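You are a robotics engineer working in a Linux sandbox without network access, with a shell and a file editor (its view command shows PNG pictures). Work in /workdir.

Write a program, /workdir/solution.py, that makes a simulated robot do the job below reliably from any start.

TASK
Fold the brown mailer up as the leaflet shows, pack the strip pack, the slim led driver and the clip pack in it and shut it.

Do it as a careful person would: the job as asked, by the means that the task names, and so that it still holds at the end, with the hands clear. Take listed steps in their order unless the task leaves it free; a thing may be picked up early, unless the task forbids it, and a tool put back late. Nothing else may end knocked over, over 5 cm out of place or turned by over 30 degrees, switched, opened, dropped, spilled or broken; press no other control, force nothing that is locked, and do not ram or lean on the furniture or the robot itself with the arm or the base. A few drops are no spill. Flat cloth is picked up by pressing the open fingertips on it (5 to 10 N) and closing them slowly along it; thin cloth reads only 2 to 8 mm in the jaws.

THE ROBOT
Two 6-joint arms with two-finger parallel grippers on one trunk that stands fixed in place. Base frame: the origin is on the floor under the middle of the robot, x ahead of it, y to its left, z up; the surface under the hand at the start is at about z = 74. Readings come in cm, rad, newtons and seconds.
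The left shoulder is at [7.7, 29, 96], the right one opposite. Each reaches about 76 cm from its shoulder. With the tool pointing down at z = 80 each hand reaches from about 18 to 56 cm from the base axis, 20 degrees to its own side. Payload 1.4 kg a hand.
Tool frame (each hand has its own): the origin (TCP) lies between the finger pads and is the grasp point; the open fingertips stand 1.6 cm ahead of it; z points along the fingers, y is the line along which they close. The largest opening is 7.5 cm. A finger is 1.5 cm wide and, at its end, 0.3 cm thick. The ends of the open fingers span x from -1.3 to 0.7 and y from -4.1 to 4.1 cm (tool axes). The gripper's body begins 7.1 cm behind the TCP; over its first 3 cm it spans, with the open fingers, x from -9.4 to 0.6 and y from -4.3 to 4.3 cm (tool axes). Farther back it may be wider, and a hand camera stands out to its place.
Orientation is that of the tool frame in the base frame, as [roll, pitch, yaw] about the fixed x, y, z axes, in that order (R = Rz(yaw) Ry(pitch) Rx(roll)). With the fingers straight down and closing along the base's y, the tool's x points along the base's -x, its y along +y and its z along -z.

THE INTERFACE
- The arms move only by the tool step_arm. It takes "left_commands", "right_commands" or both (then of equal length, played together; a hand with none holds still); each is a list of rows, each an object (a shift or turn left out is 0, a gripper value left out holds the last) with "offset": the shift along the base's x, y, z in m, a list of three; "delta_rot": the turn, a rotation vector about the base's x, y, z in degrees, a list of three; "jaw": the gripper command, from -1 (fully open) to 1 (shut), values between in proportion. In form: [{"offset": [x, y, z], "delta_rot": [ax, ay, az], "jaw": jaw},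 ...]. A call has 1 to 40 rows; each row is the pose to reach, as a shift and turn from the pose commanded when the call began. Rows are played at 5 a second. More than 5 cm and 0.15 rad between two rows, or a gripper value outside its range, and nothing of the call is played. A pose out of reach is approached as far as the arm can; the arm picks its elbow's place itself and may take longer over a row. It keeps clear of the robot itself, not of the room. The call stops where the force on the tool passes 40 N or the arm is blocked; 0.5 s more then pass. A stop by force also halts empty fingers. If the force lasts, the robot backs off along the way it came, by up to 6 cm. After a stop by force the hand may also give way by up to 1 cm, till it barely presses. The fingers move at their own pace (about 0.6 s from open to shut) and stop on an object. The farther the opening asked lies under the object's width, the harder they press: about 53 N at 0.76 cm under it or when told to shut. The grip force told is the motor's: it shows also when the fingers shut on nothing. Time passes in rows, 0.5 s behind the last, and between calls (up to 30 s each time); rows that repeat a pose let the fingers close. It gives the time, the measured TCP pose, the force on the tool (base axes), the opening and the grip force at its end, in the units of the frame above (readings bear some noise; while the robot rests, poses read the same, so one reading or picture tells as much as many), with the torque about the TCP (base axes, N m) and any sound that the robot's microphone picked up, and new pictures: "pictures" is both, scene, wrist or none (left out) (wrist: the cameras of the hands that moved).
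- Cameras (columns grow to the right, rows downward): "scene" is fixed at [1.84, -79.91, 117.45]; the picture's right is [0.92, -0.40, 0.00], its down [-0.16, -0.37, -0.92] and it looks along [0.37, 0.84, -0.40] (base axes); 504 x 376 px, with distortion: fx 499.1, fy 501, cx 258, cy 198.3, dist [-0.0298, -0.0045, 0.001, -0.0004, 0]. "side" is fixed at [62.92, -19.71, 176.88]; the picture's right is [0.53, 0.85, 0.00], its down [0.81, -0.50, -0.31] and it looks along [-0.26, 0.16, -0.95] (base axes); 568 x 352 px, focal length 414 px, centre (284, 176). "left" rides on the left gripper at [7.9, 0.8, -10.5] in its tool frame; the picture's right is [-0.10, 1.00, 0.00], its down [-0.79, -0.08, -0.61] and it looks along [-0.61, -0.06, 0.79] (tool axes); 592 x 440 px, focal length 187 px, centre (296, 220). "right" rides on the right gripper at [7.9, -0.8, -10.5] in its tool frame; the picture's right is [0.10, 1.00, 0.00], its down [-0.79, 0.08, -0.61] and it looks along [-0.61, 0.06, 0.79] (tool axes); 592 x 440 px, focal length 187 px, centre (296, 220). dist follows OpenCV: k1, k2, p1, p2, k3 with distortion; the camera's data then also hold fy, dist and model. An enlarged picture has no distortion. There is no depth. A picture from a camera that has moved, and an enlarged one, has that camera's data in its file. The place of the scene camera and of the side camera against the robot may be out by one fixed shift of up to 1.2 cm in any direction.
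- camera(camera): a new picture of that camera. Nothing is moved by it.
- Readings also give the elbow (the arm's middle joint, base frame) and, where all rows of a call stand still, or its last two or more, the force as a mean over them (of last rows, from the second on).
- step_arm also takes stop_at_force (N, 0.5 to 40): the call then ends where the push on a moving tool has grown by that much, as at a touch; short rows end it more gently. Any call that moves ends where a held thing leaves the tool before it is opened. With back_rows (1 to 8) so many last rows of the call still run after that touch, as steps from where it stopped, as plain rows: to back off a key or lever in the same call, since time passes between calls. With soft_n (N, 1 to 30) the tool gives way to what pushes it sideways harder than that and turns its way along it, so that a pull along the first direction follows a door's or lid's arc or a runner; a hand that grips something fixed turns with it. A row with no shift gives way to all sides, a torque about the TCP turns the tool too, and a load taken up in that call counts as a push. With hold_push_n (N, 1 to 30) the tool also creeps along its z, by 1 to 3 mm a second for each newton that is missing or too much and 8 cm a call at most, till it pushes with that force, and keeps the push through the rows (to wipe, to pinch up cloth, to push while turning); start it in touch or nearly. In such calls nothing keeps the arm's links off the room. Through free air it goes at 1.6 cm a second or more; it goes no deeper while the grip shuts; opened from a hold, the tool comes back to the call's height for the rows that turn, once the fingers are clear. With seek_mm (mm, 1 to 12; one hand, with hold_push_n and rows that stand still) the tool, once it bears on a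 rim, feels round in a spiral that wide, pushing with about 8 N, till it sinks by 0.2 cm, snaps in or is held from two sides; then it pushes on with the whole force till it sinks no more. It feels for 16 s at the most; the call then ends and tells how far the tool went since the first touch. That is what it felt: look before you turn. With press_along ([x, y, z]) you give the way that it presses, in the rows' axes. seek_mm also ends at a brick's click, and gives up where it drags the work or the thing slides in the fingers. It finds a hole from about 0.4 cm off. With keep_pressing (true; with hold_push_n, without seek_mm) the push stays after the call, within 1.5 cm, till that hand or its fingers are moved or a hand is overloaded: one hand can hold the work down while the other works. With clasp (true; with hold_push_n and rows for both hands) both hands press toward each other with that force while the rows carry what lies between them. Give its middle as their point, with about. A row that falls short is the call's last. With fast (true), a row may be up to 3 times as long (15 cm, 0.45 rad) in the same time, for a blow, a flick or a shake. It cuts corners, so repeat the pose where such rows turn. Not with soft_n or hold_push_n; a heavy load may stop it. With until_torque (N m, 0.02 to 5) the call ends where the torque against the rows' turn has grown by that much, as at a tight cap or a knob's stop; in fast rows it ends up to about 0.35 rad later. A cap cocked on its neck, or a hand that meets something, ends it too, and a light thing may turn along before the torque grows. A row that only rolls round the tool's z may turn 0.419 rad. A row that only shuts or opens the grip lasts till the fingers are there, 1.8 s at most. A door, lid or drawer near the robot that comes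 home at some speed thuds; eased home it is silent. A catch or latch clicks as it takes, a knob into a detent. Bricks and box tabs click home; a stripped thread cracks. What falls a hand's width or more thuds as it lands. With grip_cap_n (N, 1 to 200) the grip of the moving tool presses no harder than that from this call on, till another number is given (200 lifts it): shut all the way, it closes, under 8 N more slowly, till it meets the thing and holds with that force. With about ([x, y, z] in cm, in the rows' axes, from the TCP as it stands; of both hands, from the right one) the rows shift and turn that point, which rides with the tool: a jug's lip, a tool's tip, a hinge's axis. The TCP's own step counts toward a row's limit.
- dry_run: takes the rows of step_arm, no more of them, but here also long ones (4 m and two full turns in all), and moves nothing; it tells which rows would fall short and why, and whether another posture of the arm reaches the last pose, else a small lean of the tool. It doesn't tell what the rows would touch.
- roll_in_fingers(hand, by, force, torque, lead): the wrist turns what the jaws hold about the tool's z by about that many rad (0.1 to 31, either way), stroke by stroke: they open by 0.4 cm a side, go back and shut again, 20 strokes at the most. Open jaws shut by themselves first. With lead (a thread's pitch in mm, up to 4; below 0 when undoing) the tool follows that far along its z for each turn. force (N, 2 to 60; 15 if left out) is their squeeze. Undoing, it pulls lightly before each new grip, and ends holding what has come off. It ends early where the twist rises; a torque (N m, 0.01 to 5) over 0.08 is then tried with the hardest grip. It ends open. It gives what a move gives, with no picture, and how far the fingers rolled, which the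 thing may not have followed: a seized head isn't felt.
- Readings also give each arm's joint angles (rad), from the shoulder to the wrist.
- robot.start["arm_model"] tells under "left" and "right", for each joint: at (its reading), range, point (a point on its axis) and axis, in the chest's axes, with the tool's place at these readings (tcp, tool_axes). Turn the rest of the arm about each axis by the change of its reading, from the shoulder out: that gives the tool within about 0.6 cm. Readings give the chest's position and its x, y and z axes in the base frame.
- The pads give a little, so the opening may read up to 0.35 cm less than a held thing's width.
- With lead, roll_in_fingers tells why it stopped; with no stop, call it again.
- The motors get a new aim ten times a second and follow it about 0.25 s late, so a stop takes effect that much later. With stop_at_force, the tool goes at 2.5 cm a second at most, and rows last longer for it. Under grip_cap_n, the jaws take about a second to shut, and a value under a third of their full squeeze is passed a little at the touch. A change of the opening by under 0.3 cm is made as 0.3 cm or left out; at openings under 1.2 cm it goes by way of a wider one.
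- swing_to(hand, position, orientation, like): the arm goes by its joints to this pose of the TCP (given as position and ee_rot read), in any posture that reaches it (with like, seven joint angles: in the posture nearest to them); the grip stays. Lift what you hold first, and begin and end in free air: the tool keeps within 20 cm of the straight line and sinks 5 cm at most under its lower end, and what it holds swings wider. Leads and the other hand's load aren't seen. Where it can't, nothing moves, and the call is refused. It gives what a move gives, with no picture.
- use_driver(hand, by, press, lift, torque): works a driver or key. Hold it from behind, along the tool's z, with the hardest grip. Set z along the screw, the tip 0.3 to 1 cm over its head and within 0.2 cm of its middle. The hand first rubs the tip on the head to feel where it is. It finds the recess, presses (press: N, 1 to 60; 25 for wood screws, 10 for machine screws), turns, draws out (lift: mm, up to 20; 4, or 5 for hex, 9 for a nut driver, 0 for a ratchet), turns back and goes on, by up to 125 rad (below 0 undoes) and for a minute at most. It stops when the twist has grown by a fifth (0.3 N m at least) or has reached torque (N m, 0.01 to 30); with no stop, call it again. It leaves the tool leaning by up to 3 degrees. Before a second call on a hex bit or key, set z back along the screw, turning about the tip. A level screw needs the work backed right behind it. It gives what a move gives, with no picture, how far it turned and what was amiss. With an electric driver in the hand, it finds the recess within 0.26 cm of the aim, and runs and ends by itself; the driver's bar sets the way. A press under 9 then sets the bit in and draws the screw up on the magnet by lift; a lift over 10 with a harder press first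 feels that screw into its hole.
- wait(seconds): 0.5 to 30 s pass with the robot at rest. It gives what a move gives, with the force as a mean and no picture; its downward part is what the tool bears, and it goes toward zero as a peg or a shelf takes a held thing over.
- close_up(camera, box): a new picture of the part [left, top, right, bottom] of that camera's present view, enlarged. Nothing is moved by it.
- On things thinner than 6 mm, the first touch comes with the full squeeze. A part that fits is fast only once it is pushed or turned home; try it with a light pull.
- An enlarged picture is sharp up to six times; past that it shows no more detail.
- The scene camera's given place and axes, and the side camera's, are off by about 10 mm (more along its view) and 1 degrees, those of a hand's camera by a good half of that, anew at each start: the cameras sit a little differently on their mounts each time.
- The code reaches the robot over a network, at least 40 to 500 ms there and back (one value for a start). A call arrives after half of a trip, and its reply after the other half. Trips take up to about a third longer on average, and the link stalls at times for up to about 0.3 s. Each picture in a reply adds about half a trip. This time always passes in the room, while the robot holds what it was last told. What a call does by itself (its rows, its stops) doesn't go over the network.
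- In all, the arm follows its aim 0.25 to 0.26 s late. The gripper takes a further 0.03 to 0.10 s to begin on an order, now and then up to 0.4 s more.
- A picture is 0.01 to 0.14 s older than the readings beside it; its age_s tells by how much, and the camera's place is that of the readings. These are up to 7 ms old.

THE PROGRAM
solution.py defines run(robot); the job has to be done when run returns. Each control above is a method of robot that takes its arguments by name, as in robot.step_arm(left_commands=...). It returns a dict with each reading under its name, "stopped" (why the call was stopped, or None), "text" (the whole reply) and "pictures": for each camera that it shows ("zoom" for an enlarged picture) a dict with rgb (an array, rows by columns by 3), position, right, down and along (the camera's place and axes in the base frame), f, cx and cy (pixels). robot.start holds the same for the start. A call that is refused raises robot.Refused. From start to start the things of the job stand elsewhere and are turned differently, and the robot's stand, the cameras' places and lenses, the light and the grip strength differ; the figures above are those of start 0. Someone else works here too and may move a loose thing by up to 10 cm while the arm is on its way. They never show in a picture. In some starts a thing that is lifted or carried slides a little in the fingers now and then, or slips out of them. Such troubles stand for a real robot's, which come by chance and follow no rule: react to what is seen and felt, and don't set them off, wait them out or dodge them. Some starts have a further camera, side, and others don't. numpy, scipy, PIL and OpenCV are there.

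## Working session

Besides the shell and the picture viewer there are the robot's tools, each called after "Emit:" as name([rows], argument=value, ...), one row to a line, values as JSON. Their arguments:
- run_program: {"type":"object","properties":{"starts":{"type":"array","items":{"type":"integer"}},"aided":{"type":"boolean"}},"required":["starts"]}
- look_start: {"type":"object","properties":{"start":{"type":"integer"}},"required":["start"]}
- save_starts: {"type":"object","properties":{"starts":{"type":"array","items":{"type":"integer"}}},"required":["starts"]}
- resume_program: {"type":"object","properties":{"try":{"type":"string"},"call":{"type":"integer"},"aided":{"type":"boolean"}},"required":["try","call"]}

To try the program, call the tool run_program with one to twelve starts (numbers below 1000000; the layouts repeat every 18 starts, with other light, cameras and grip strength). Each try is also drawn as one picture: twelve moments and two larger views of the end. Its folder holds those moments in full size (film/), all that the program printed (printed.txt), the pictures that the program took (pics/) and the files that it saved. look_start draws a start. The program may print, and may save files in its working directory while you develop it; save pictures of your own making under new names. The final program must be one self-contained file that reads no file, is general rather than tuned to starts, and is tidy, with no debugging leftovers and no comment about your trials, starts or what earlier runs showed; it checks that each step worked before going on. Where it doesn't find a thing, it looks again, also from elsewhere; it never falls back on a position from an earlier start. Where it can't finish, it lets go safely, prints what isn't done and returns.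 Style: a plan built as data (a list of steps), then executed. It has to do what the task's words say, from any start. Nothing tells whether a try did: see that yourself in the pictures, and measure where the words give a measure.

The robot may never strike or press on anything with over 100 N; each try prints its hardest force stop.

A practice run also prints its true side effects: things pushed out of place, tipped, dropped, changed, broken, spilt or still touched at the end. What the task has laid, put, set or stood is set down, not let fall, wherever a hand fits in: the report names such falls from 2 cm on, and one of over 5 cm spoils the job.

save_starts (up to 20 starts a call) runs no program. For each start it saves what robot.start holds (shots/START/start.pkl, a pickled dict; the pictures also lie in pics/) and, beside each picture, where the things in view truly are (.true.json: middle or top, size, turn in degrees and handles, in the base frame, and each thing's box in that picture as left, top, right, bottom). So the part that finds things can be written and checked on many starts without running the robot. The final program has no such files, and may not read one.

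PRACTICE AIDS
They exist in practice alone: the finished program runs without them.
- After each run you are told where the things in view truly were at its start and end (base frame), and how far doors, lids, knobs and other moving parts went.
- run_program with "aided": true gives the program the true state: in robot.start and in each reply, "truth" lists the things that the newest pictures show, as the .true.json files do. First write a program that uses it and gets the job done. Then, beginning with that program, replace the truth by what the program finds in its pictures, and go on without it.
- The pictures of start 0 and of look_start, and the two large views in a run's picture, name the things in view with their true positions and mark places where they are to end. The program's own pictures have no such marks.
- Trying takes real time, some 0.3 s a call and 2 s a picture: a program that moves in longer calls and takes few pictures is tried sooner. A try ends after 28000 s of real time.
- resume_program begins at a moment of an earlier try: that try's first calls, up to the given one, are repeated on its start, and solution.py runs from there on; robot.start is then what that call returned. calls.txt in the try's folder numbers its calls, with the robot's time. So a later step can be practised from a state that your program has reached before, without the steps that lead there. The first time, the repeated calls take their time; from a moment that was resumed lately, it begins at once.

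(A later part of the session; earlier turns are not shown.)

```bash
cd /workdir && ls && cat solution.py && wc -l dev/*.py
```

```text
L
P
dev
pics
runs
shots
solution.py
start0
states
tmp
import sys;sys.path.insert(0,'/workdir/dev')
from paths import *
@guarded
def run(b):
    locate(b);h='left'
    b.go(left=tool([-8,10,16],lean(0,20),hz(180)),right=tool([-8,-22,16],lean(0,20),hz(180)),step=4)
    W=b.W()
    for tilt in (42,50):
      for az in (0,-20):
        for cx in (90,-90):
          for y in (5,9):
            out=[]
            for x in (27,28.5,30,31.5,33,34.5):
                T=lower([x,y,74.1],lean(az,tilt),hz(az+cx),2)
                if margin(h,T)<0: out.append('J');continue
                t=b.dry(h,T);out.append('.' if 'body' in t else '?' if 'short' in t else 'ok')
                if out[-1]=='ok': break
            log(tilt,az,cx,y,x,out,round(margin(h,T),2))
    log(t)
   52 dev/calib.py
  111 dev/card.py
   57 dev/clear.py
   64 dev/kin.py
   88 dev/mot.py
   34 dev/paths.py
  127 dev/rig.py
  533 total
```

```bash
cd /workdir && cat dev/kin.py dev/mot.py dev/card.py
```

```text
import numpy as np
from scipy.spatial.transform import Rotation as Ro
SIDE={'left':1,'right':-1}
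LO=np.array([-2.583,-1.535,0.035,-1.535,0.035,-2.059]);HI=np.array([3.019,2.059,3.054,1.535,3.106,2.059])
def rot(v):
    v=np.asarray(v,float);a=np.sqrt(v@v)
    if a<1e-12: return np.eye(3)
    x,y,z=v/a;K=np.array([[0,-z,y],[z,0,-x],[-y,x,0]])
    return np.eye(3)+np.sin(a)*K+(1-np.cos(a))*K@K
def rotvec(R): return Ro.from_matrix(R).as_rotvec()
def pose(p=(0,0,0),R=None):
    T=np.eye(4);T[:3,3]=p
    if R is not None:T[:3,:3]=R
    return T
def inv(T):
    R=T[:3,:3].T;return pose(-R@T[:3,3],R)
def hinge(p,v):
    R=rot(v);p=np.asarray(p,float);return pose(p-R@p,R)
def apply(T,P): return np.asarray(P,float)@T[:3,:3].T+T[:3,3]
def unit(v): v=np.asarray(v,float);return v/np.linalg.norm(v)
def chain(hand):
    s=SIDE[hand];y=30.*s
    P=np.array([[6,y,92],[8,y,96],[8,y,122.4],[32.5,y,128.4],[39.9,y,128.4],[43.43,y,128.4]])
    A=np.array([[0,0,-s],[0,1,0],[0,1,0],[0,1,0],[0,0,s],[-s,0,0]],float)
    return P,A,pose([56.53,y,124.0],np.array([[0,0,1],[0,1,0],[-1,0,0.]]))
Q0=np.array([0,0,np.pi/2,0,np.pi/2,0])
def fk(hand,q,full=False):
    P,A,E=chain(hand);T=np.eye(4);ps=[];ax=[]
    for j in range(6):
        ps.append(apply(T,P[j]));ax.append(T[:3,:3]@A[j])
        T=T@hinge(P[j],A[j]*(q[j]-Q0[j]))
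    return (T@E,np.array(ps),np.array(ax)) if full else T@E
def ik(hand,T):
    """joint angles (may lie outside the ranges), or None when too far"""
    s=SIDE[hand];x,z=T[:3,0],T[:3,2]
    W=T[:3,3]-16.63*z-4.4*x-[6,30*s,96]
    az=np.arctan2(W[1],W[0]);e=np.array([np.cos(az),np.sin(az),0]);n=np.array([-e[1],e[0],0])
    yaw=np.arcsin(np.clip(z@n,-1,1));pitch=np.arctan2(-z[2],z@e)
    if pitch<-1.5: pitch+=2*np.pi
    r=W@e-2-7.4*np.cos(pitch);h=W[2]+7.4*np.sin(pitch)
    L1,L2=26.4,np.hypot(24.5,6);d=np.hypot(r,h)
    if d>=L1+L2-1e-6 or d<3: return None
    q2=np.arctan2(r,h)-np.arccos((L1**2+d*d-L2**2)/(2*L1*d))
    bend=np.pi-np.arccos((L1**2+L2**2-d*d)/(2*L1*L2))
    q3=bend+np.arctan2(6,24.5)
    q4=pitch-q2-(q3-np.pi/2)
    x0=-np.sin(pitch)*e-np.cos(pitch)*np.array([0,0,1.])
    roll=np.arctan2(np.cross(x0,x)@z,x0@x)
    return np.array([-s*az,q2,q3,q4,np.pi/2+s*yaw,-s*roll])
def margin(hand,T):
    q=ik(hand,T)
    return -9 if q is None else float(np.min(np.minimum(q-LO,HI-q)))
def frame(z,x):
    z=unit(z);x=np.asarray(x,float);x=unit(x-(x@z)*z)
    return np.stack([x,np.cross(z,x),z],1)
if __name__=='__main__':
    rng=np.random.default_rng(0)
    for h in SIDE:
        e=0
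        for i in range(300):
            q=rng.uniform([-1,-.5,.6,-1.4,.3,-2],[1,1.2,2.2,1.4,2.8,2]);T=fk(h,q);q2=ik(h,T)
            if np.abs(q2-q).max()>1e-6: e+=1
        print(e)
    print(fk('left',[0.54227, 0.27786, 1.61879, 1.24058, 1.56591, 0.53809]))
import numpy as np, pickle
from kin import *
def read_pose(r,h): return pose(r[h+'_position'],Ro.from_euler('xyz',r[h+'_ee_rot']).as_matrix())
def read_q(r,h): return np.array(r[h+'_joint angles'])[[0,1,3,4,5,6]]
def blend(A,B,t): return pose(A[:3,3]+t*(B[:3,3]-A[:3,3]),rot(t*rotvec(B[:3,:3]@A[:3,:3].T))@A[:3,:3])
def glide(h,A,B):
    qa,qb=ik(h,A),ik(h,B)
    if qa is None or qb is None or np.linalg.norm(rotvec(B[:3,:3]@A[:3,:3].T))<1: return lambda t:blend(A,B,t)
    return lambda t:pose(A[:3,3]+t*(B[:3,3]-A[:3,3]),fk(h,qa+t*(qb-qa))[:3,:3])
class Short(Exception): pass
def fmt(a,n=2): return np.round(np.asarray(a,float),n).tolist()
class Bot:
    def __init__(s,robot):
        s.robot=robot;s.r=robot.start;s.n=0
        s.cmd={h:read_pose(s.r,h) for h in SIDE};s.truth={};s.note(s.r);s.log=[]
    def note(s,r):
        for t in r.get('truth',[]): s.truth[t['name']]=t
        s.last={t['name']:t for t in r.get('truth',[])}
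    def at(s,h): return read_pose(s.r,h)
    def call(s,name,**k):
        r=getattr(s.robot,name)(**k);s.n+=name!='dry_run' or 1;s.note(r)
        if 'left_position' in r:
            s.r=r
            odd=[l for l in r['text'].split('\n') if not l.startswith(('clock','left_','right_','chest','left joints','right joints','stops so far'))]
            if odd: print('  note #%d:'%s.n,odd)
        return r
    def rows(s,paths,jaw=None,**k):
        """paths: hand -> list of poses, one per row"""
        n=len(next(iter(paths.values())));i=0;s.short=False
        while i<n:
            a={}
            for h,P in paths.items():
                C=s.cmd[h];rows=[]
                for T in P[i:i+40]:
                    d={'offset':((T[:3,3]-C[:3,3])/100).tolist(),'delta_rot':np.degrees(rotvec(T[:3,:3]@C[:3,:3].T)).tolist()}
                    if jaw and h in jaw: d['jaw']=jaw[h]
                    rows.append(d)
                a[h+'_commands']=rows
            r=s.call('step_arm',**a,**k)
            if r['stopped'] or 'out of reach' in r['text']:
                print('  stopped:',r['stopped']);s.short=True
                for h in paths: s.cmd[h]=s.at(h)
                if 'stop_at_force' not in k: raise Short()
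                return r
            for h,P in paths.items(): s.cmd[h]=P[min(i+40,n)-1]
            with open('trace.pkl','ab') as f: pickle.dump((s.n,dict(s.cmd),{k:v for k,v in r.items() if k not in('pictures','text')}),f)
            i+=40
        return r
    def move(s,step=2.5,turn=0.12,jaw=None,hold=0,opts={},**way):
        """way: hand -> pose or list of poses (same count for both hands)"""
        way={h:([w] if np.ndim(w)==2 else list(w)) for h,w in way.items()}
        paths={h:[] for h in way};cur={h:s.cmd[h] for h in way}
        for i in range(len(next(iter(way.values())))):
            n=1
            seg={h:glide(h,cur[h],way[h][i]) for h in way}
            for h in way:
                A,B=cur[h],way[h][i];R=[seg[h](t)[:3,:3] for t in np.linspace(0,1,7)]
                n=max(n,int(np.ceil(np.linalg.norm(B[:3,3]-A[:3,3])/step-1e-6)),int(np.ceil(6*max(np.linalg.norm(rotvec(b@a.T)) for a,b in zip(R,R[1:]))/turn-1e-6)))
            for h in way:
                paths[h]+=[seg[h]((k+1)/n) for k in range(n)];cur[h]=way[h][i]
        for h in way:
            paths[h]+=[paths[h][-1]]*hold
            m=min(margin(h,T) for T in paths[h])
            if m<-.02: print('  !! out of range',h,round(m,2),fmt(paths[h][-1][:3,3]));raise Short()
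        return s.rows(paths,jaw,**opts)
    def dry(s,h,T):
        C=s.cmd[h]
        t=s.robot.dry_run(**{h+'_commands':[{'offset':((T[:3,3]-C[:3,3])/100).tolist(),'delta_rot':np.degrees(rotvec(T[:3,:3]@C[:3,:3].T)).tolist()}]})['text'];s.n+=1
        return t
    def cam(s,c):
        return s.call('camera',camera=c)['pictures'][c]
    def zoom(s,c,box):
        return s.call('close_up',camera=c,box=[int(b) for b in box])['pictures']['zoom']
    def show(s,tag,h):
        T=s.at(h);C=s.cmd[h]
        print(tag,f"#{s.n} t={s.r['clock']}",h,'p',fmt(T[:3,3]),'err',fmt(T[:3,3]-C[:3,3]),fmt(np.degrees(rotvec(T[:3,:3]@C[:3,:3].T)),1),'F',s.r.get(h+'_mean force',s.r[h+'_force']),'w',s.r[h+'_width'],s.r.get('sound',''))
    def angles(s):
        return {n.replace('brown mailer ',''):t['now'] for n,t in s.last.items() if 'now' in t}
def project(c,P):
    d=np.asarray(P,float)-c['position'];z=d@c['along']
    return np.stack([c['cx']+c['f']*(d@c['right'])/z,c['cy']+c.get('fy',c['f'])*(d@c['down'])/z],-1)
def zoom_on(b,cam,P,size):
    c=b.robot.start["pictures"][cam] if cam in b.robot.start["pictures"] and cam not in SIDE else b.cam(cam)
    H,W=c['rgb'].shape[:2];x,y=project(c,P);w=max(c['f']*size/np.linalg.norm(np.asarray(P)-c['position']),W/6.);h=w*H/W
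    w=min(w,W);h=min(h,H)
    x=np.clip(x,w/2,W-w/2);y=np.clip(y,h/2,H-h/2)
    return b.zoom(cam,[x-w/2,y-h/2,x+w/2,y+h/2])
DOWN=frame([0,0,-1],[-1,0,0])
import numpy as np, cv2
from kin import *
TH=0.27
def _mirror(poly,su,sv): return [(su*u,sv*v) for u,v in poly]
def _both(half): return half+[(u,-v) for u,v in half[::-1]]
def build():
    """name -> (parent, hinge point, hinge axis, outline) in the flat blank's frame"""
    P={'base':(None,None,None,[(5.9,9.84),(-5.9,9.84),(-5.9,-9.84),(5.9,-9.84)])}
    P['front']=('base',(-5.9,0),(0,1),_both([(-11.6,0.01),(-11.73,.5),(-12.1,.9),(-12.65,1.05),(-12.65,9.6),(-5.9,9.6)]))
    P['back']=('base',(5.9,0),(0,-1),_both([(12.7,9.6),(5.9,9.6)]))
    P['lid']=('back',(12.66,0),(0,-1),_both([(24.2,8.8),(12.66,8.8)]))
    P['tuck']=('lid',(24.15,0),(0,-1),_both([(30.3,6.1),(30.13,6.95),(29.65,7.65),(28.95,8.13),(28.1,8.3),(24.15,8.3)]))
    ear=[(6.3,9.49),(6.3,14.7),(6.65,15.05),(10.9,15.05),(12.25,12.6),(12.45,9.49)]
    wing=[(13.05,8.7),(13.15,9.7),(13.55,10.7),(14.2,11.65),(15.15,12.65),(16.4,13.6),(17.9,14.55),(21.55,14.55),(23.55,8.7)]
    for h,s in SIDE.items():
        P[h+' front ear']=('front',(0,s*9.49),(s,0),_mirror(ear,-1,s))
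        P[h+' back ear']=('back',(0,s*9.49),(s,0),_mirror(ear,1,s))
        P[h+' wing']=('lid',(0,s*8.7),(s,0),_mirror(wing,1,s))
        P[h+' outer']=('base',(0,s*9.84),(s,0),_mirror([(6.08,9.84),(6.08,16.62),(-6.08,16.62),(-6.08,9.84)],1,s))
        P[h+' top']=(h+' outer',(0,s*16.53),(s,0),_mirror([(5.68,16.53),(5.66,17.21),(-5.66,17.21),(-5.68,16.53)],1,s))
        P[h+' inner']=(h+' top',(0,s*17.21),(s,0),_mirror([(5.66,17.21),(5.33,23.83),(-5.33,23.83),(-5.66,17.21)],1,s))
    return P
PANELS=build();NAMES=list(PANELS);IDX={n:i for i,n in enumerate(NAMES)}
SLOTS=[[(a*1.92,s*9.02),(a*4.36,s*9.02),(a*4.36,s*9.46),(a*1.92,s*9.46)] for a in(1,-1) for s in(1,-1)]
def frames(B,ang):
    """pose of every panel; B is the base's (mid-plane), ang in degrees by name"""
    F={}
    for n,(par,p,a,_) in PANELS.items():
        F[n]=B if par is None else F[par]@hinge([*p,0],np.array([*a,0.])*np.radians(ang.get(n,0)))
    return F
def inside(poly,uv):
    poly=np.asarray(poly);a=poly[:,None];b=np.roll(poly,-1,0)[:,None];x,y=uv[None,:,0],uv[None,:,1]
    cross=(a[...,1]>y)!=(b[...,1]>y)
    with np.errstate(all='ignore'): xs=a[...,0]+(y-a[...,1])*(b[...,0]-a[...,0])/(b[...,1]-a[...,1])
    return (cross&(x<xs)).sum(0)%2==1
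def samples(gap=0.5):
    """points on the outlines: panel, place, outward normal, and whether the edge is a cut (1) or a crease (0)"""
    out=[]
    def walk(i,poly,sign):
        poly=np.array(poly,float);area=np.sum(poly[:,0]*np.roll(poly[:,1],-1)-poly[:,1]*np.roll(poly[:,0],-1))
        for a,b in zip(poly,np.roll(poly,-1,0)):
            L=np.linalg.norm(b-a);t=(b-a)/L;nrm=sign*np.sign(area)*np.array([t[1],-t[0]]);k=int(round(L/gap))
            for j in range(k): out.append([i,*(a+(b-a)*(j+.5)/k),*nrm,1 if sign>0 else 2])
    for n in NAMES: walk(IDX[n],PANELS[n][3],1)
    for s in SLOTS: walk(0,s,-1)
    S=np.array(out);probe=S[:,1:3]+0.06*S[:,3:5]
    for n in NAMES:
        S[inside(PANELS[n][3],probe)&(S[:,0]!=IDX[n])&(S[:,5]==1),5]=0
    return S
S=samples()
class View:
    def __init__(s,pic):
        s.rgb=pic['rgb'];s.T=pose(pic['position'],np.stack([pic['right'],pic['down'],pic['along']],1))
        u,_,v=np.linalg.svd(s.T[:3,:3]);s.T[:3,:3]=u@v
        s.f=np.array([pic['f'],pic.get('fy',pic['f'])]);s.c=np.array([pic['cx'],pic['cy']])-.5;s.dist=np.array(pic.get('dist',np.zeros(5)),float)
        im=s.rgb.astype(np.float32);s.lum=im.mean(2)
        s.warm=im[...,0]-im[...,2];s.hue=s.warm/(s.lum+8)
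    def pix(s,P,T=None):
        d=apply(inv(s.T if T is None else T),P);z=np.maximum(d[...,2:],.5);x=d[...,:2]/z
        if s.dist.any():
            k1,k2,p1,p2,_=s.dist;r=np.minimum((x*x).sum(-1,keepdims=True),2);a,b=x[...,:1],x[...,1:]
            x=x*(1+k1*r+k2*r*r)+np.concatenate([2*p1*a*b+p2*(r+2*a*a),p1*(r+2*b*b)+2*p2*a*b],-1)
        return x*s.f+s.c
    def get(s,im,px):
        px=px.astype(np.float32);sh=px.shape[:-1];px=px.reshape(-1,sh[-1],2) if len(sh)>1 else px[None]
        return cv2.remap(im,px[...,0],px[...,1],cv2.INTER_LINEAR,borderValue=np.nan).reshape(sh)
def twist(x): return pose(x[:3],rot(x[3:6]))
def fit_flat(v,B,T,reach=(25,16,10,6,4,3,3),dbg=False):
    """true camera pose from the flat blank's outline"""
    E=S[S[:,5]>0];gapedge=(np.abs(np.abs(E[:,1])-6.2)<.25)&(np.abs(E[:,2])<15.1)&(np.abs(E[:,2])>9.4)&(E[:,5]==1)
    E=E[~gapedge]
    P=apply(B,np.c_[E[:,1:3],np.full(len(E),TH/2)]);Tn=np.c_[-E[:,4],E[:,3],0*E[:,0]]@B[:3,:3].T;Nn=np.c_[E[:,3:5],0*E[:,0]]@B[:3,:3].T
    x=np.zeros(6);prior=1/np.array([2,2,2,.1,.1,.1])
    for R in reach:
        C=T@twist(x);p=v.pix(P,C);t=v.pix(P+.05*Tn,C)-p;t/=np.linalg.norm(t,axis=1,keepdims=True)+1e-9
        n=np.c_[t[:,1],-t[:,0]];o=((v.pix(P+.05*Nn,C)-p)*n).sum(1);n*=np.sign(o)[:,None]
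        k=np.arange(-R-3,R+3.01,.5);q=p[:,None]+k[None,:,None]*n[:,None]
        w=v.get(v.warm,q);l=v.get(v.lum,q);h=v.get(v.hue,q)
        g=w[:,4:-8]-w[:,8:-4];kk=k[6:-6]
        ok=(h[:,:-12]>.33)&(h[:,12:]<h[:,:-12]-.17)&(l[:,12:]>.33*l[:,:-12])
        slot=E[:,5]==2;ok[slot]=(h[slot,:-12]>.33)&(R<=4)&(np.abs(o[slot,None])*20*.44>3)
        g=np.where(ok&np.isfinite(g),g,0);sc=g*np.exp(-.5*(kk/R)**2);j=np.clip(sc.argmax(1),1,len(kk)-2);i=np.arange(len(j))
        a,b,c=g[i,j-1],g[i,j],g[i,j+1];d=kk[j]+.5*np.clip(.5*(a-c)/np.minimum(a-2*b+c,-1e-6),-.5,.5)
        use=(b>12)&(apply(inv(C),P)[:,2]>2)
        tgt=(p*n).sum(1)+d;Pu,nu,tu=P[use],n[use],tgt[use]
        f=lambda y:(v.pix(Pu,T@twist(y))*nu).sum(1)-tu
        for it in range(3):
            r=f(x);J=np.stack([(f(x+1e-5*e)-r)/1e-5 for e in np.eye(6)],1);W=1/(1+(r/(R/5))**2)/(R/3)**2
            H=J.T@(J*W[:,None])+np.diag(prior**2);x=x-np.linalg.solve(H,J.T@(W*r)+prior**2*x)
    r=f(x);return T@twist(x),int((np.abs(r)<1).sum()),float(np.median(np.abs(r))),H,(np.nonzero(use)[0],r,E)
def draw(v,F,T=None,scale=1):
    im=cv2.resize(v.rgb[...,::-1],None,fx=scale,fy=scale,interpolation=cv2.INTER_CUBIC).copy()
    for n in NAMES:
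        E=S[S[:,0]==IDX[n]];P=apply(F[n],np.c_[E[:,1:3],np.full(len(E),TH/2)])
        for (x,y),z in zip((v.pix(P,T)+.5)*scale-.5,apply(inv(v.T if T is None else T),P)[:,2]):
            if z>1 and abs(x)<5000 and abs(y)<5000: cv2.circle(im,(int(round(x)),int(round(y))),1,(255,0,0),-1)
    return im
def true_base(s):
    import json,glob
    T={}
    for f in glob.glob(f'/workdir/shots/{s%18}/pics/*.true.json'):
        for t in json.load(open(f))['things']: T[t['name']]=t
    return base_from(T)
def base_from(T):
    ref={'front wall':(-5.9,0),'back wall':(5.9,0),'lid':(12.66,0)}
    for h,s in SIDE.items(): ref.update({h+' outer wall':(0,s*9.84),h+' wall top':(0,s*16.53),h+' inner wall':(0,s*17.21),h+' front ear':(-9.32,s*9.49),h+' back ear':(9.32,s*9.49)})
    A=[(0,0)];Q=[T['brown mailer']['centre'][:2]]
    for k,p in ref.items():
        if 'brown mailer '+k in T: A.append(p);Q.append(T['brown mailer '+k]['pivot'][:2])
    A=np.array(A)@[1,1j];Q=np.array(Q)@[1,1j];a=np.angle(np.sum((Q-Q.mean())*np.conj(A-A.mean())));c=Q.mean()-A.mean()*np.exp(1j*a)
    return pose([c.real,c.imag,74+TH/2],rot([0,0,a]))
```

```bash
cd /workdir && cat dev/calib.py dev/rig.py dev/paths.py dev/clear.py
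```

```text
import numpy as np, cv2
from kin import *
from card import *
from scipy.optimize import least_squares
TIP=np.array([0.42,0.16,1.6])   # the corner of a fingertip that the hand's camera sees foremost
def find_tips(v,T,width):
    """pixels of the two fingertips' ends; T is the tool pose that goes with the view"""
    out=[];K=4
    for s in (-1,1):
        y=s*(width/2+TIP[1]);p=v.pix(apply(T,[TIP[0],y,TIP[2]]));back=v.pix(apply(T,[TIP[0],y+s*.2,TIP[2]-2.5]))
        L=np.linalg.norm(back-p);d=(back-p)/L;n=np.array([-d[1],d[0]]);R=1.1*L
        a=np.arange(-R,1.6*R,1/K*L/25);c=np.arange(-R,R,1/K*L/25)
        px=p+a[:,None,None]*d+c[None,:,None]*n;im=v.get(v.lum,px)
        if not np.isfinite(im).all(): return None
        dark=np.percentile(im[-len(a)//6:],8);light=np.median(im[:len(a)//3])
        if light<1.6*dark+10: return None
        _,lab=cv2.connectedComponents((im<(dark+light)/2).astype(np.uint8));k=np.bincount(lab[-1][lab[-1]>0]).argmax()
        ys,xs=np.nonzero(lab==k);top=ys.min()
        if top==0: return None
        out.append(p+a[top]*d+c[xs[(ys>top+K)&(ys<top+3*K)]].mean()*n)
    return np.array(out)
class ArmCal:
    SIG=np.r_[[1.5,1.,.6],[.012]*3,[.015]*3,[.06]*3,[.6,.6,.9],[.012]*3]
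    def __init__(s,hand,X0): s.hand=hand;s.X0=X0;s.set(np.zeros(18))
    def set(s,x):
        s.x=x;o=pose([6,30*SIDE[s.hand],92]);s.base=o@twist(x[:6])@inv(o);s.dq=x[6:12];s.X=s.X0@twist(x[12:18])
    def true_q(s,q): return s.base@fk(s.hand,q+s.dq)
    def true(s,T): return s.true_q(ik(s.hand,T))
    def joints(s,T):
        q=ik(s.hand,inv(s.base)@T);return None if q is None else q-s.dq
    def margin(s,T):
        q=s.joints(T);return -9 if q is None else float(np.min(np.minimum(q-LO,HI-q)))
    def told(s,T): return fk(s.hand,s.joints(T))
def solve(cals,views,tips,B,fixB=False):
    """views: (hand, q, camera pose in the blank's frame, weight matrix); tips: (hand, width, directions)"""
    hs=list(cals);N=18*len(hs)
    def res(x,parts=False):
        Bx=B@twist([x[N],x[N+1],0,0,0,x[N+2]]);r=[]
        for i,h in enumerate(hs): cals[h].set(x[18*i:18*i+18])
        for h,q,C,L in views:
            e=inv(Bx@C)@cals[h].true_q(q)@cals[h].X;r.append(L@np.r_[e[:3,3],rotvec(e[:3,:3])])
        if parts: return np.array(r),Bx
        r=[a/(1+a@a/40)**.25 for a in r]
        for h,w,d in tips:
            P=apply(inv(cals[h].X),[[TIP[0],s*(w/2+TIP[1]),TIP[2]] for s in(-1,1)]);r.append((P[:,:2]/P[:,2:]-d).ravel()/.0015)
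        return np.concatenate(r+[x[18*i:18*i+18]/ArmCal.SIG for i in range(len(hs))]+[x[N:]/(1e-3 if fixB else 10)])
    x=least_squares(res,np.r_[np.concatenate([cals[h].x for h in hs]),0,0,0],max_nfev=8).x
    return res(x,True)
def weight(H):
    """whitening of a view's pose error: the fit's own doubt plus that of the arm"""
    cov=np.linalg.inv(H)+np.diag([.05**2]*3+[.003**2]*3)
    return np.linalg.cholesky(np.linalg.inv(cov)).T
"""development rig: calibrated motion in the true frame, logging to a file, saved states"""
import os,pickle,numpy as np
from mot import *
from calib import *
import builtins
def log(*a):
    with open('log.txt','a') as f: builtins.print(*a,file=f)
import mot; mot.print=log
END=np.array([0.08,0,1.6])   # middle of the shut fingers' end
def tool(p,z,x,at=END):
    R=frame(z,x);return pose(np.asarray(p,float)-R@np.asarray(at,float),R)
def lean(az,tilt):
    """pointing direction: tilt degrees from straight down, toward azimuth az"""
    a,t=np.radians([az,tilt]);return np.array([np.sin(t)*np.cos(a),np.sin(t)*np.sin(a),-np.cos(t)])
def hz(az): return np.array([np.cos(np.radians(az)),np.sin(np.radians(az)),0])
class Rig(Bot):
    def __init__(s,robot):
        super().__init__(robot)
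        s.resumed=s.r['clock']>0
        num=lambda k:np.array([float(a) for a in k.split('_')])
        if s.resumed:
            key='/workdir/states/'+min(os.listdir('/workdir/states'),key=lambda f:np.abs(num(f[:-4])-num(s.key())).sum())
            log('state off by',fmt(num(os.path.basename(key)[:-4])-num(s.key())))
            s.__dict__.update(pickle.load(open(key,'rb')));log('resumed',key)
    def key(s): return '_'.join(str(v) for v in [s.r['clock'],*s.r['left_position'],*s.r['right_position']])
    def save(s,tag):
        s.call('wait',seconds=.5)
        os.makedirs('/workdir/states',exist_ok=True)
        pickle.dump({k:v for k,v in s.__dict__.items() if k not in('robot','r','resumed')},open('/workdir/states/%s.pkl'%s.key(),'wb'))
        log('SAVED',tag,'call',s.n,'t',s.r['clock'])
    def calibrate(s):
        s.B=base_from(s.truth);c=s.B[:3,3];s.start=None
        s.cal={h:ArmCal(h,inv(s.at(h))@View(s.r['pictures'][h]).T) for h in SIDE};views=[];tips=[]
        poses=[(0,14,14,0,10,0),(6,12,7,-50,35,60),(-2,17,5,-80,40,-50),(8,10,12,-20,25,-60),(2,13,6,-10,5,60),(10,17,9,-60,45,10),(0,10,4,-40,20,-10)]
        s.move(**{h:pose([c[0],SIDE[h]*16,92],DOWN) for h in SIDE})
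        for k,(u,v,z,az,tilt,roll) in enumerate(poses):
            way={h:pose([c[0]+u,c[1]*.5+g*v,74+z+2],rot(np.cross([0,0,-1],hz(g*az))*np.radians(tilt))@rot([0,0,g*np.radians(roll)])@DOWN) for h,g in SIDE.items()}
            r=s.move(**way,hold=2,step=4,turn=.145,opts={'pictures':'wrist'})
            for h in SIDE:
                v=View(r['pictures'][h]);cal=s.cal[h];q=ik(h,v.T@inv(cal.X0))
                C,n,med,H,_=fit_flat(v,s.B,cal.true_q(q)@cal.X,reach=(40,30,20,12,8,6,4,3,3))
                if n>120 and med<.35: views.append((h,q,inv(s.B)@C,weight(H)))
                t=find_tips(v,v.T@inv(cal.X),r[h+'_width']) if k>2 else None
                if t is not None: tips.append((h,r[h+'_width'],(t-v.c)/v.f))
                log('cal',h,n,round(med,2),None if t is None else fmt(t,1))
            res,_=solve(s.cal,views,tips,s.B,True)
        log('residuals',fmt(np.linalg.norm(res,axis=1),1))
        for h in SIDE: log(h,fmt(s.cal[h].x[:3]),fmt(np.degrees(s.cal[h].x[3:12])),fmt(s.cal[h].x[12:15]))
    def go(s,step=2.5,turn=.12,jaw=None,hold=0,opts={},**way):
        """like move, but the poses are true ones in the frame of the mailer's base (z from the table)"""
        W=s.W();way={h:([w] if np.ndim(w)==2 else list(w)) for h,w in way.items()}
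        return s.move(step,turn,jaw,hold,opts,**{h:[s.cal[h].told(W@T) for T in w] for h,w in way.items()})
    def W(s): return s.B@pose([0,0,-TH/2])
    def now(s,h): return inv(s.W())@s.cal[h].true(s.at(h))
    def aim(s,h): return inv(s.W())@s.cal[h].true(s.cmd[h])
    def tell(s,tag,*hands):
        out=[tag,f"#{s.n} t={s.r['clock']}"]
        for h in hands:
            p=apply(s.now(h),END);out+=[h,fmt(p),'lag',fmt(p-apply(s.aim(h),END)),'F',fmt(s.W()[:3,:3].T@s.r.get(h+'_mean force',s.r[h+'_force']),1)]
        m=s.last.get('brown mailer')
        if m: out+=['box',fmt(apply(inv(s.W()),m['centre']),1),round(m['yaw']+90-np.degrees(np.arctan2(s.B[1,0],s.B[0,0])),0),m['tilt']]
        log(*out,{short(k):round(v) for k,v in s.angles().items() if abs(v)>=1.5})
def short(n): return n.replace('left ','L').replace('right ','R').replace(' wall','').replace('front ear','fe').replace('back ear','be').replace('wall top','top').replace('lid wing','wing').replace(' flap','')
def shifted(T,d): return pose(T[:3,3]+d,T[:3,:3])
def jawof(w): return 1-2*w/7.5
def lower(p,z,x,w):
    """pose that puts the leading edge of the lower finger at p"""
    s=-np.sign(frame(z,x)[2,1]);return tool(p,z,x,at=[.08,s*w/2,1.6])
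def turned(T,p,axis,deg): return hinge(p,np.array(axis,float)*np.radians(deg))@T
UP=np.array([0,0,1.])
def pry(b,h,P,az,R,tilt,N,top,x=180,w=2.,name=None,verbose=False):
    """friction lift; P: point of the hinge, az: outward direction, R: reach of the panel"""
    e=hz(az);z=lean(az+180,tilt);t=np.cross(np.cross(z,UP),z);t=unit(t)
    F=lambda p:lower(p,z,hz(x),w);P=np.array([*P,.135])
    def at(th,N):
        d=e*np.cos(np.radians(th))+UP*np.sin(np.radians(th));f=-N*d
        return P+R*d+z*(f@z)/18+t*(f@t)/3.5
    b.go(**{h:[F(P+(R+2)*e+5*UP)]},jaw={h:jawof(w)},step=4)
    b.go(**{h:[F(P+(R+.8)*e+.7*UP),F(P+(R+.8)*e-.2*UP)]},step=1.5)
    b.go(**{h:[F(P+(R-.3)*e-.15*UP),F(at(-6,N))]},step=.3);b.tell('push',h)
    if verbose:
        for th in range(0,top+1,5): b.go(**{h:F(at(th,N))},step=.3);b.tell('  %d'%th,h)
    else: b.go(**{h:[F(at(th,N)) for th in range(0,top+1,5)]},step=.3);b.tell('top',h)
    b.go(**{h:[F(at(top,0)),F(at(top-8,0)+1.5*e)]},step=.5);b.tell('off')
def locate(b):
    """base pose from the truth"""
    T=b.last;ref={'front wall':(-5.9,0),'back wall':(5.9,0),'left outer wall':(0,9.84),'right outer wall':(0,-9.84)}
    m=T.get('brown mailer')
    if m is None: log('no truth');return
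    A=[(0,0)];Q=[m['centre'][:2]]
    for k,p in ref.items():
        if 'brown mailer '+k in T: A.append(p);Q.append(T['brown mailer '+k]['pivot'][:2])
    A=np.array(A)@[1,1j];Q=np.array(Q)@[1,1j];z=np.sum((Q-Q.mean())*np.conj(A-A.mean()))+20*np.exp(1j*np.radians(m['yaw']+90))
    a=np.angle(z);c=Q.mean()-A.mean()*np.exp(1j*a);b.B=pose([c.real,c.imag,74+TH/2],rot([0,0,a]));log('box at',fmt(b.B[:2,3]),round(np.degrees(a),1))
def drag(b,x,y,az,pts,depth=.35):
    goal=inv(b.W())@pose([x,y,74],rot([0,0,np.radians(az)]));Wi=inv(b.W())[:3,:3]
    R=lambda h,p:tool(p,Wi@lean(90*-SIDE[h],5),Wi@hz(180))
    b.go(**{h:R(h,[*p,4]) for h,p in pts.items()},jaw={'left':1,'right':1},step=4)
    b.go(**{h:R(h,[*p,TH-depth]) for h,p in pts.items()},step=1,hold=1);b.tell('press','left','right')
    way={h:[apply(blend(np.eye(4),goal,t),[*p,TH-depth]) for t in (.25,.5,.75,1)] for h,p in pts.items()}
    b.go(**{h:[R(h,p) for p in w] for h,w in way.items()},step=1,hold=1);b.tell('dragged','left','right')
    lag={h:(way[h][-1]-apply(b.now(h),END))*[1,1,0] for h in pts}
    b.go(**{h:R(h,w[-1]+lag[h]) for h,w in way.items()},step=.5,hold=1);b.tell('made up','left','right')
    at={h:apply(b.now(h),END) for h in pts}
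    b.go(**{h:[R(h,[*p[:2],TH-depth]),R(h,[*p[:2],1]),R(h,[*p[:2],6])] for h,p in at.items()},step=1.5);locate(b)
def hold(b,h,u,v,az=None,tilt=8,depth=1.4,x=180):
    az=-80*SIDE[h] if az is None else az
    H=lambda z:tool([u,v,z],lean(az,tilt),hz(x))
    b.go(**{h:[H(8),H(1)]},jaw={h:1},step=3);b.go(**{h:H(-depth)},step=1);b.tell('hold',h)
def rise(b,h,d=8):
    T=b.now(h);b.go(**{h:[shifted(T,[0,0,.5]),shifted(T,[0,0,d])]},step=3)
def pry(b,h,P,az,R,top,x=180,N=9,w=2.,tilt=50):
    """friction lift; P: point of the hinge, az: outward direction, R: reach of the panel"""
    e=hz(az);P=np.array([*P,.135])
    def at(th,N,r=R):
        z=lean(az+180,tilt-max(0,th-20));t=unit(np.cross(np.cross(z,UP),z))
        d=e*np.cos(np.radians(th))+UP*np.sin(np.radians(th));f=-N*d
        return lower(P+r*d+z*(f@z)/15+t*(f@t)/3.5,z,hz(x),w)
    F=lambda p:lower(p,lean(az+180,tilt),hz(x),w)
    b.go(**{h:[F(P+(R+2)*e+5*UP)]},jaw={h:jawof(w)},step=4)
    b.go(**{h:[F(P+(R+.8)*e+.7*UP),F(P+(R+.8)*e-.2*UP)]},step=1.5)
    b.go(**{h:[F(P+(R-.3)*e-.15*UP),at(-6,N)]},step=.3);b.tell('push',h)
    b.go(**{h:[at(th,N) for th in range(0,top+1,5)]},step=.4);b.tell('top',h)
    b.go(**{h:[at(top-15,0),at(top-20,0,R+1.5)]},step=.5);b.tell('off')
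def arc(P,az,th,r,off=0):
    """point on a panel hinged at P that lay toward az; off is toward its outer face"""
    e=hz(az);a=np.radians(th);return np.array([*P,.135])+r*(e*np.cos(a)+UP*np.sin(a))+off*(e*np.sin(a)-UP*np.cos(a))
from rig import *
from card import frames
FL=pose([0,0,TH/2])
def panel(name,**ang): return frames(FL,{k.replace('_',' '):v for k,v in ang.items()})[name]
MIR=np.diag([1.,-1,1,1])
def side(h,T): return T if h=='left' else MIR@T@MIR
def ear(th,ep): return frames(FL,{'back':th,'left back ear':ep})['left back ear']
def thin(th,ep,d=2.6,u=9.3,g=0,back=0):
    g=np.radians(g);return ear(th,ep)@tool([u,9.49+d,0],[-np.sin(g),-np.cos(g),0],[-np.cos(g),np.sin(g),0])@pose([0,0,-back])
def wedge(p,tilt,w,yaw=0):
    """camera-up tool; p is the upper corner of the rear finger's end"""
    return tool(p,lean(-90+yaw,tilt),UP,at=[.6,w/2*np.sign(frame(lean(-90+yaw,tilt),UP)[0,1]),1.6])
def on_ear(th,ep,r,d,off): return apply(ear(th,ep),[5.9+r,9.49+d,-off])
def pinch(th,ep,g=40,r=4.8,d=1.8,back=0):
    g=np.radians(g);return ear(th,ep)@tool([5.9+r,9.49+d,0],[-np.sin(g),-np.cos(g),0],[np.cos(g),-np.sin(g),0])@pose([0,0,-back])
def holder(u,v,z,az=-50,tilt=18,x=90): return tool([u,v,z],lean(az,tilt),hz(x))
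def other(h): return 'right' if h=='left' else 'left'
def press(b,h,u,v,depth=.8,**k):
    H=lambda z:side(h,holder(u,v,z,**k))
    b.go(**{h:[H(9),H(1)]},jaw={h:1},step=3);b.go(**{h:H(-depth)},step=1);b.tell('hold',h)
def G(b,h,poses,w=None,tag=None,**k):
    if np.ndim(poses)==2: poses=[poses]
    if w is not None: k['jaw']={h:jawof(w)}
    r=b.go(**{h:[side(h,T) for T in poses]},**k)
    if tag: b.tell(tag,h)
    return r
def rel(b,x,y,az): return inv(b.W())@pose([x,y,74],rot([0,0,np.radians(az)]))
def snap(b,P=(3,0,6),size=45,cam='scene'): zoom_on(b,cam,apply(b.W(),P),size)
def guarded(f):
    def run(robot):
        b=Rig(robot)
        try: f(b)
        except Short: log('ABORT');b.tell('at','left','right');snap(b)
    return run
"""offline clearance of a hand against the mailer and the table (mailer frame, z from the table)"""
import numpy as np
from kin import *
from card import *
def _line(a,b,g=.35): a,b=np.array(a,float),np.array(b,float);n=max(2,int(np.linalg.norm(b-a)/g)+1);return a+(b-a)*np.linspace(0,1,n)[:,None]
def _finger():
    P=[]
    for z in np.r_[np.arange(1.6,-6.4,-.3),-6.4]:
        x0=np.interp(-z,[-1.6,3.6,5.2],[-.45,-5.5,-9.4]);t=np.interp(-z,[-1.6,1,5.1],[.22,.65,2.5])
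        c=[(x0,0,z),(.6,0,z),(.6,t,z),(x0,t,z)]
        for a,b in zip(c,c[1:]+c[:1]): P.append(_line(a,b,.5))
    return np.concatenate(P)
FINGER=_finger()
def _box(lo,hi,g=.8):
    A=[np.linspace(l,h,max(2,int((h-l)/g)+1)) for l,h in zip(lo,hi)];G=np.stack(np.meshgrid(*A),-1).reshape(-1,3)
    return G[(np.isclose(G,lo)|np.isclose(G,hi)).any(1)]
def _cyl(a,b,r,g=1.2):
    a,b=np.array(a,float),np.array(b,float);F=frame(b-a,[.3,.5,.81]);t=np.linspace(0,2*np.pi,14,endpoint=False)
    ring=np.cos(t)[:,None]*F[:,0]+np.sin(t)[:,None]*F[:,1]
    return np.concatenate([(_line(a,b,g)[:,None]+r*ring).reshape(-1,3),a+.5*r*ring,b+.5*r*ring])
RAIL=_box([-9.4,-4.4,-8.6],[.6,4.4,-6.4]);CYL=_cyl([-4.4,0,-8.6],[-4.4,0,-19.5],2.9)
CAM={h:np.concatenate([_box([7.2,.8*s-1.1,-13.3],[9.6,.8*s+1.1,-10.6],.6),_line([-1.5,0,-12.3],[8,.8*s,-12.3])]) for h,s in SIDE.items()}
def hand_parts(h,T,w,W):
    near=FINGER[:,2]>.7;P={}
    for s,n in((1,'+'),(-1,'-')):
        f=FINGER*[1,s,1]+[0,s*w/2,0];P['tip'+n]=apply(T,f[near]);P['fin'+n]=apply(T,f[~near])
    P.update(rail=apply(T,RAIL),cyl=apply(T,CYL),cam=apply(T,CAM[h]))
    q=ik(h,W@T)
    if q is not None:
        _,ps,ax=fk(h,q,True);ps=apply(inv(W),ps);ax=ax@W[:3,:3];a=ax[4]*-SIDE[h]*-1
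        P['j5']=_cyl(ps[4]+3*a,ps[4]+9*a,3.4);P['j4']=_cyl(ps[3]-4*ax[3],ps[3]+4*ax[3],3.6);P['arm']=_cyl(ps[2],ps[3],3.2,2.5)
    return P
def poly_dist(poly,Q):
    poly=np.asarray(poly,float);a=poly[:,None];d=np.roll(poly,-1,0)[:,None]-a;r=Q[None,:,:2]-a
    t=np.clip((r*d).sum(-1)/np.maximum((d*d).sum(-1),1e-9),0,1);e=np.linalg.norm(r-t[...,None]*d,axis=-1).min(0)
    e[inside(poly,Q[:,:2])]=0
    return np.hypot(e,Q[:,2])-TH/2
def clearance(h,T,w,ang,W,below=1.):
    F=frames(pose([0,0,TH/2]),ang);P=hand_parts(h,T,w,W);names=list(P);A=np.concatenate([P[n] for n in names]);lab=np.repeat(np.arange(len(names)),[len(P[n]) for n in names]);out={}
    for i,n in enumerate(names):
        z=P[n][:,2].min()
        if z<below: out['table',n]=z
    for n in NAMES:
        Q=apply(inv(F[n]),A);m=np.abs(Q[:,2])<below+.2
        if not m.any() or abs(F[n][2,2])>.999 and F[n][2,3]<.3: continue
        d=poly_dist(PANELS[n][3],Q[m])
        for i in np.unique(lab[m][d<below]): out[n,names[i]]=d[lab[m]==i].min()
    return out,P
def report(h,T,w,ang,W,below=.8,skip=()):
    c,P=clearance(h,T,w,ang,W,below);q=ik(h,W@T);m=margin(h,W@T)
    A=apply(W,np.concatenate([P[n] for n in P if n!='arm']));low=A[A[:,2]<95]
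    j='' if q is None else 'j%d'%(np.argmin(np.minimum(q-LO,HI-q))+1)
    return 'm=%.2f%s xmin=%.0f '%(m,j,low[:,0].min() if len(low) else 99)+' '.join('%s/%s %.1f'%(a.replace('left ','L').replace('right ','R'),b,d) for (a,b),d in sorted(c.items(),key=lambda k:k[1]) if not(b[:3]=='tip' and (a in skip or 'all' in skip)))
def gap(P,Q):
    from scipy.spatial import cKDTree
    return cKDTree(np.concatenate(list(P.values()))).query(np.concatenate(list(Q.values())))[0].min()
def Wof(x,y=0,az=0): return pose([x,y,74],rot([0,0,np.radians(az)]))
```

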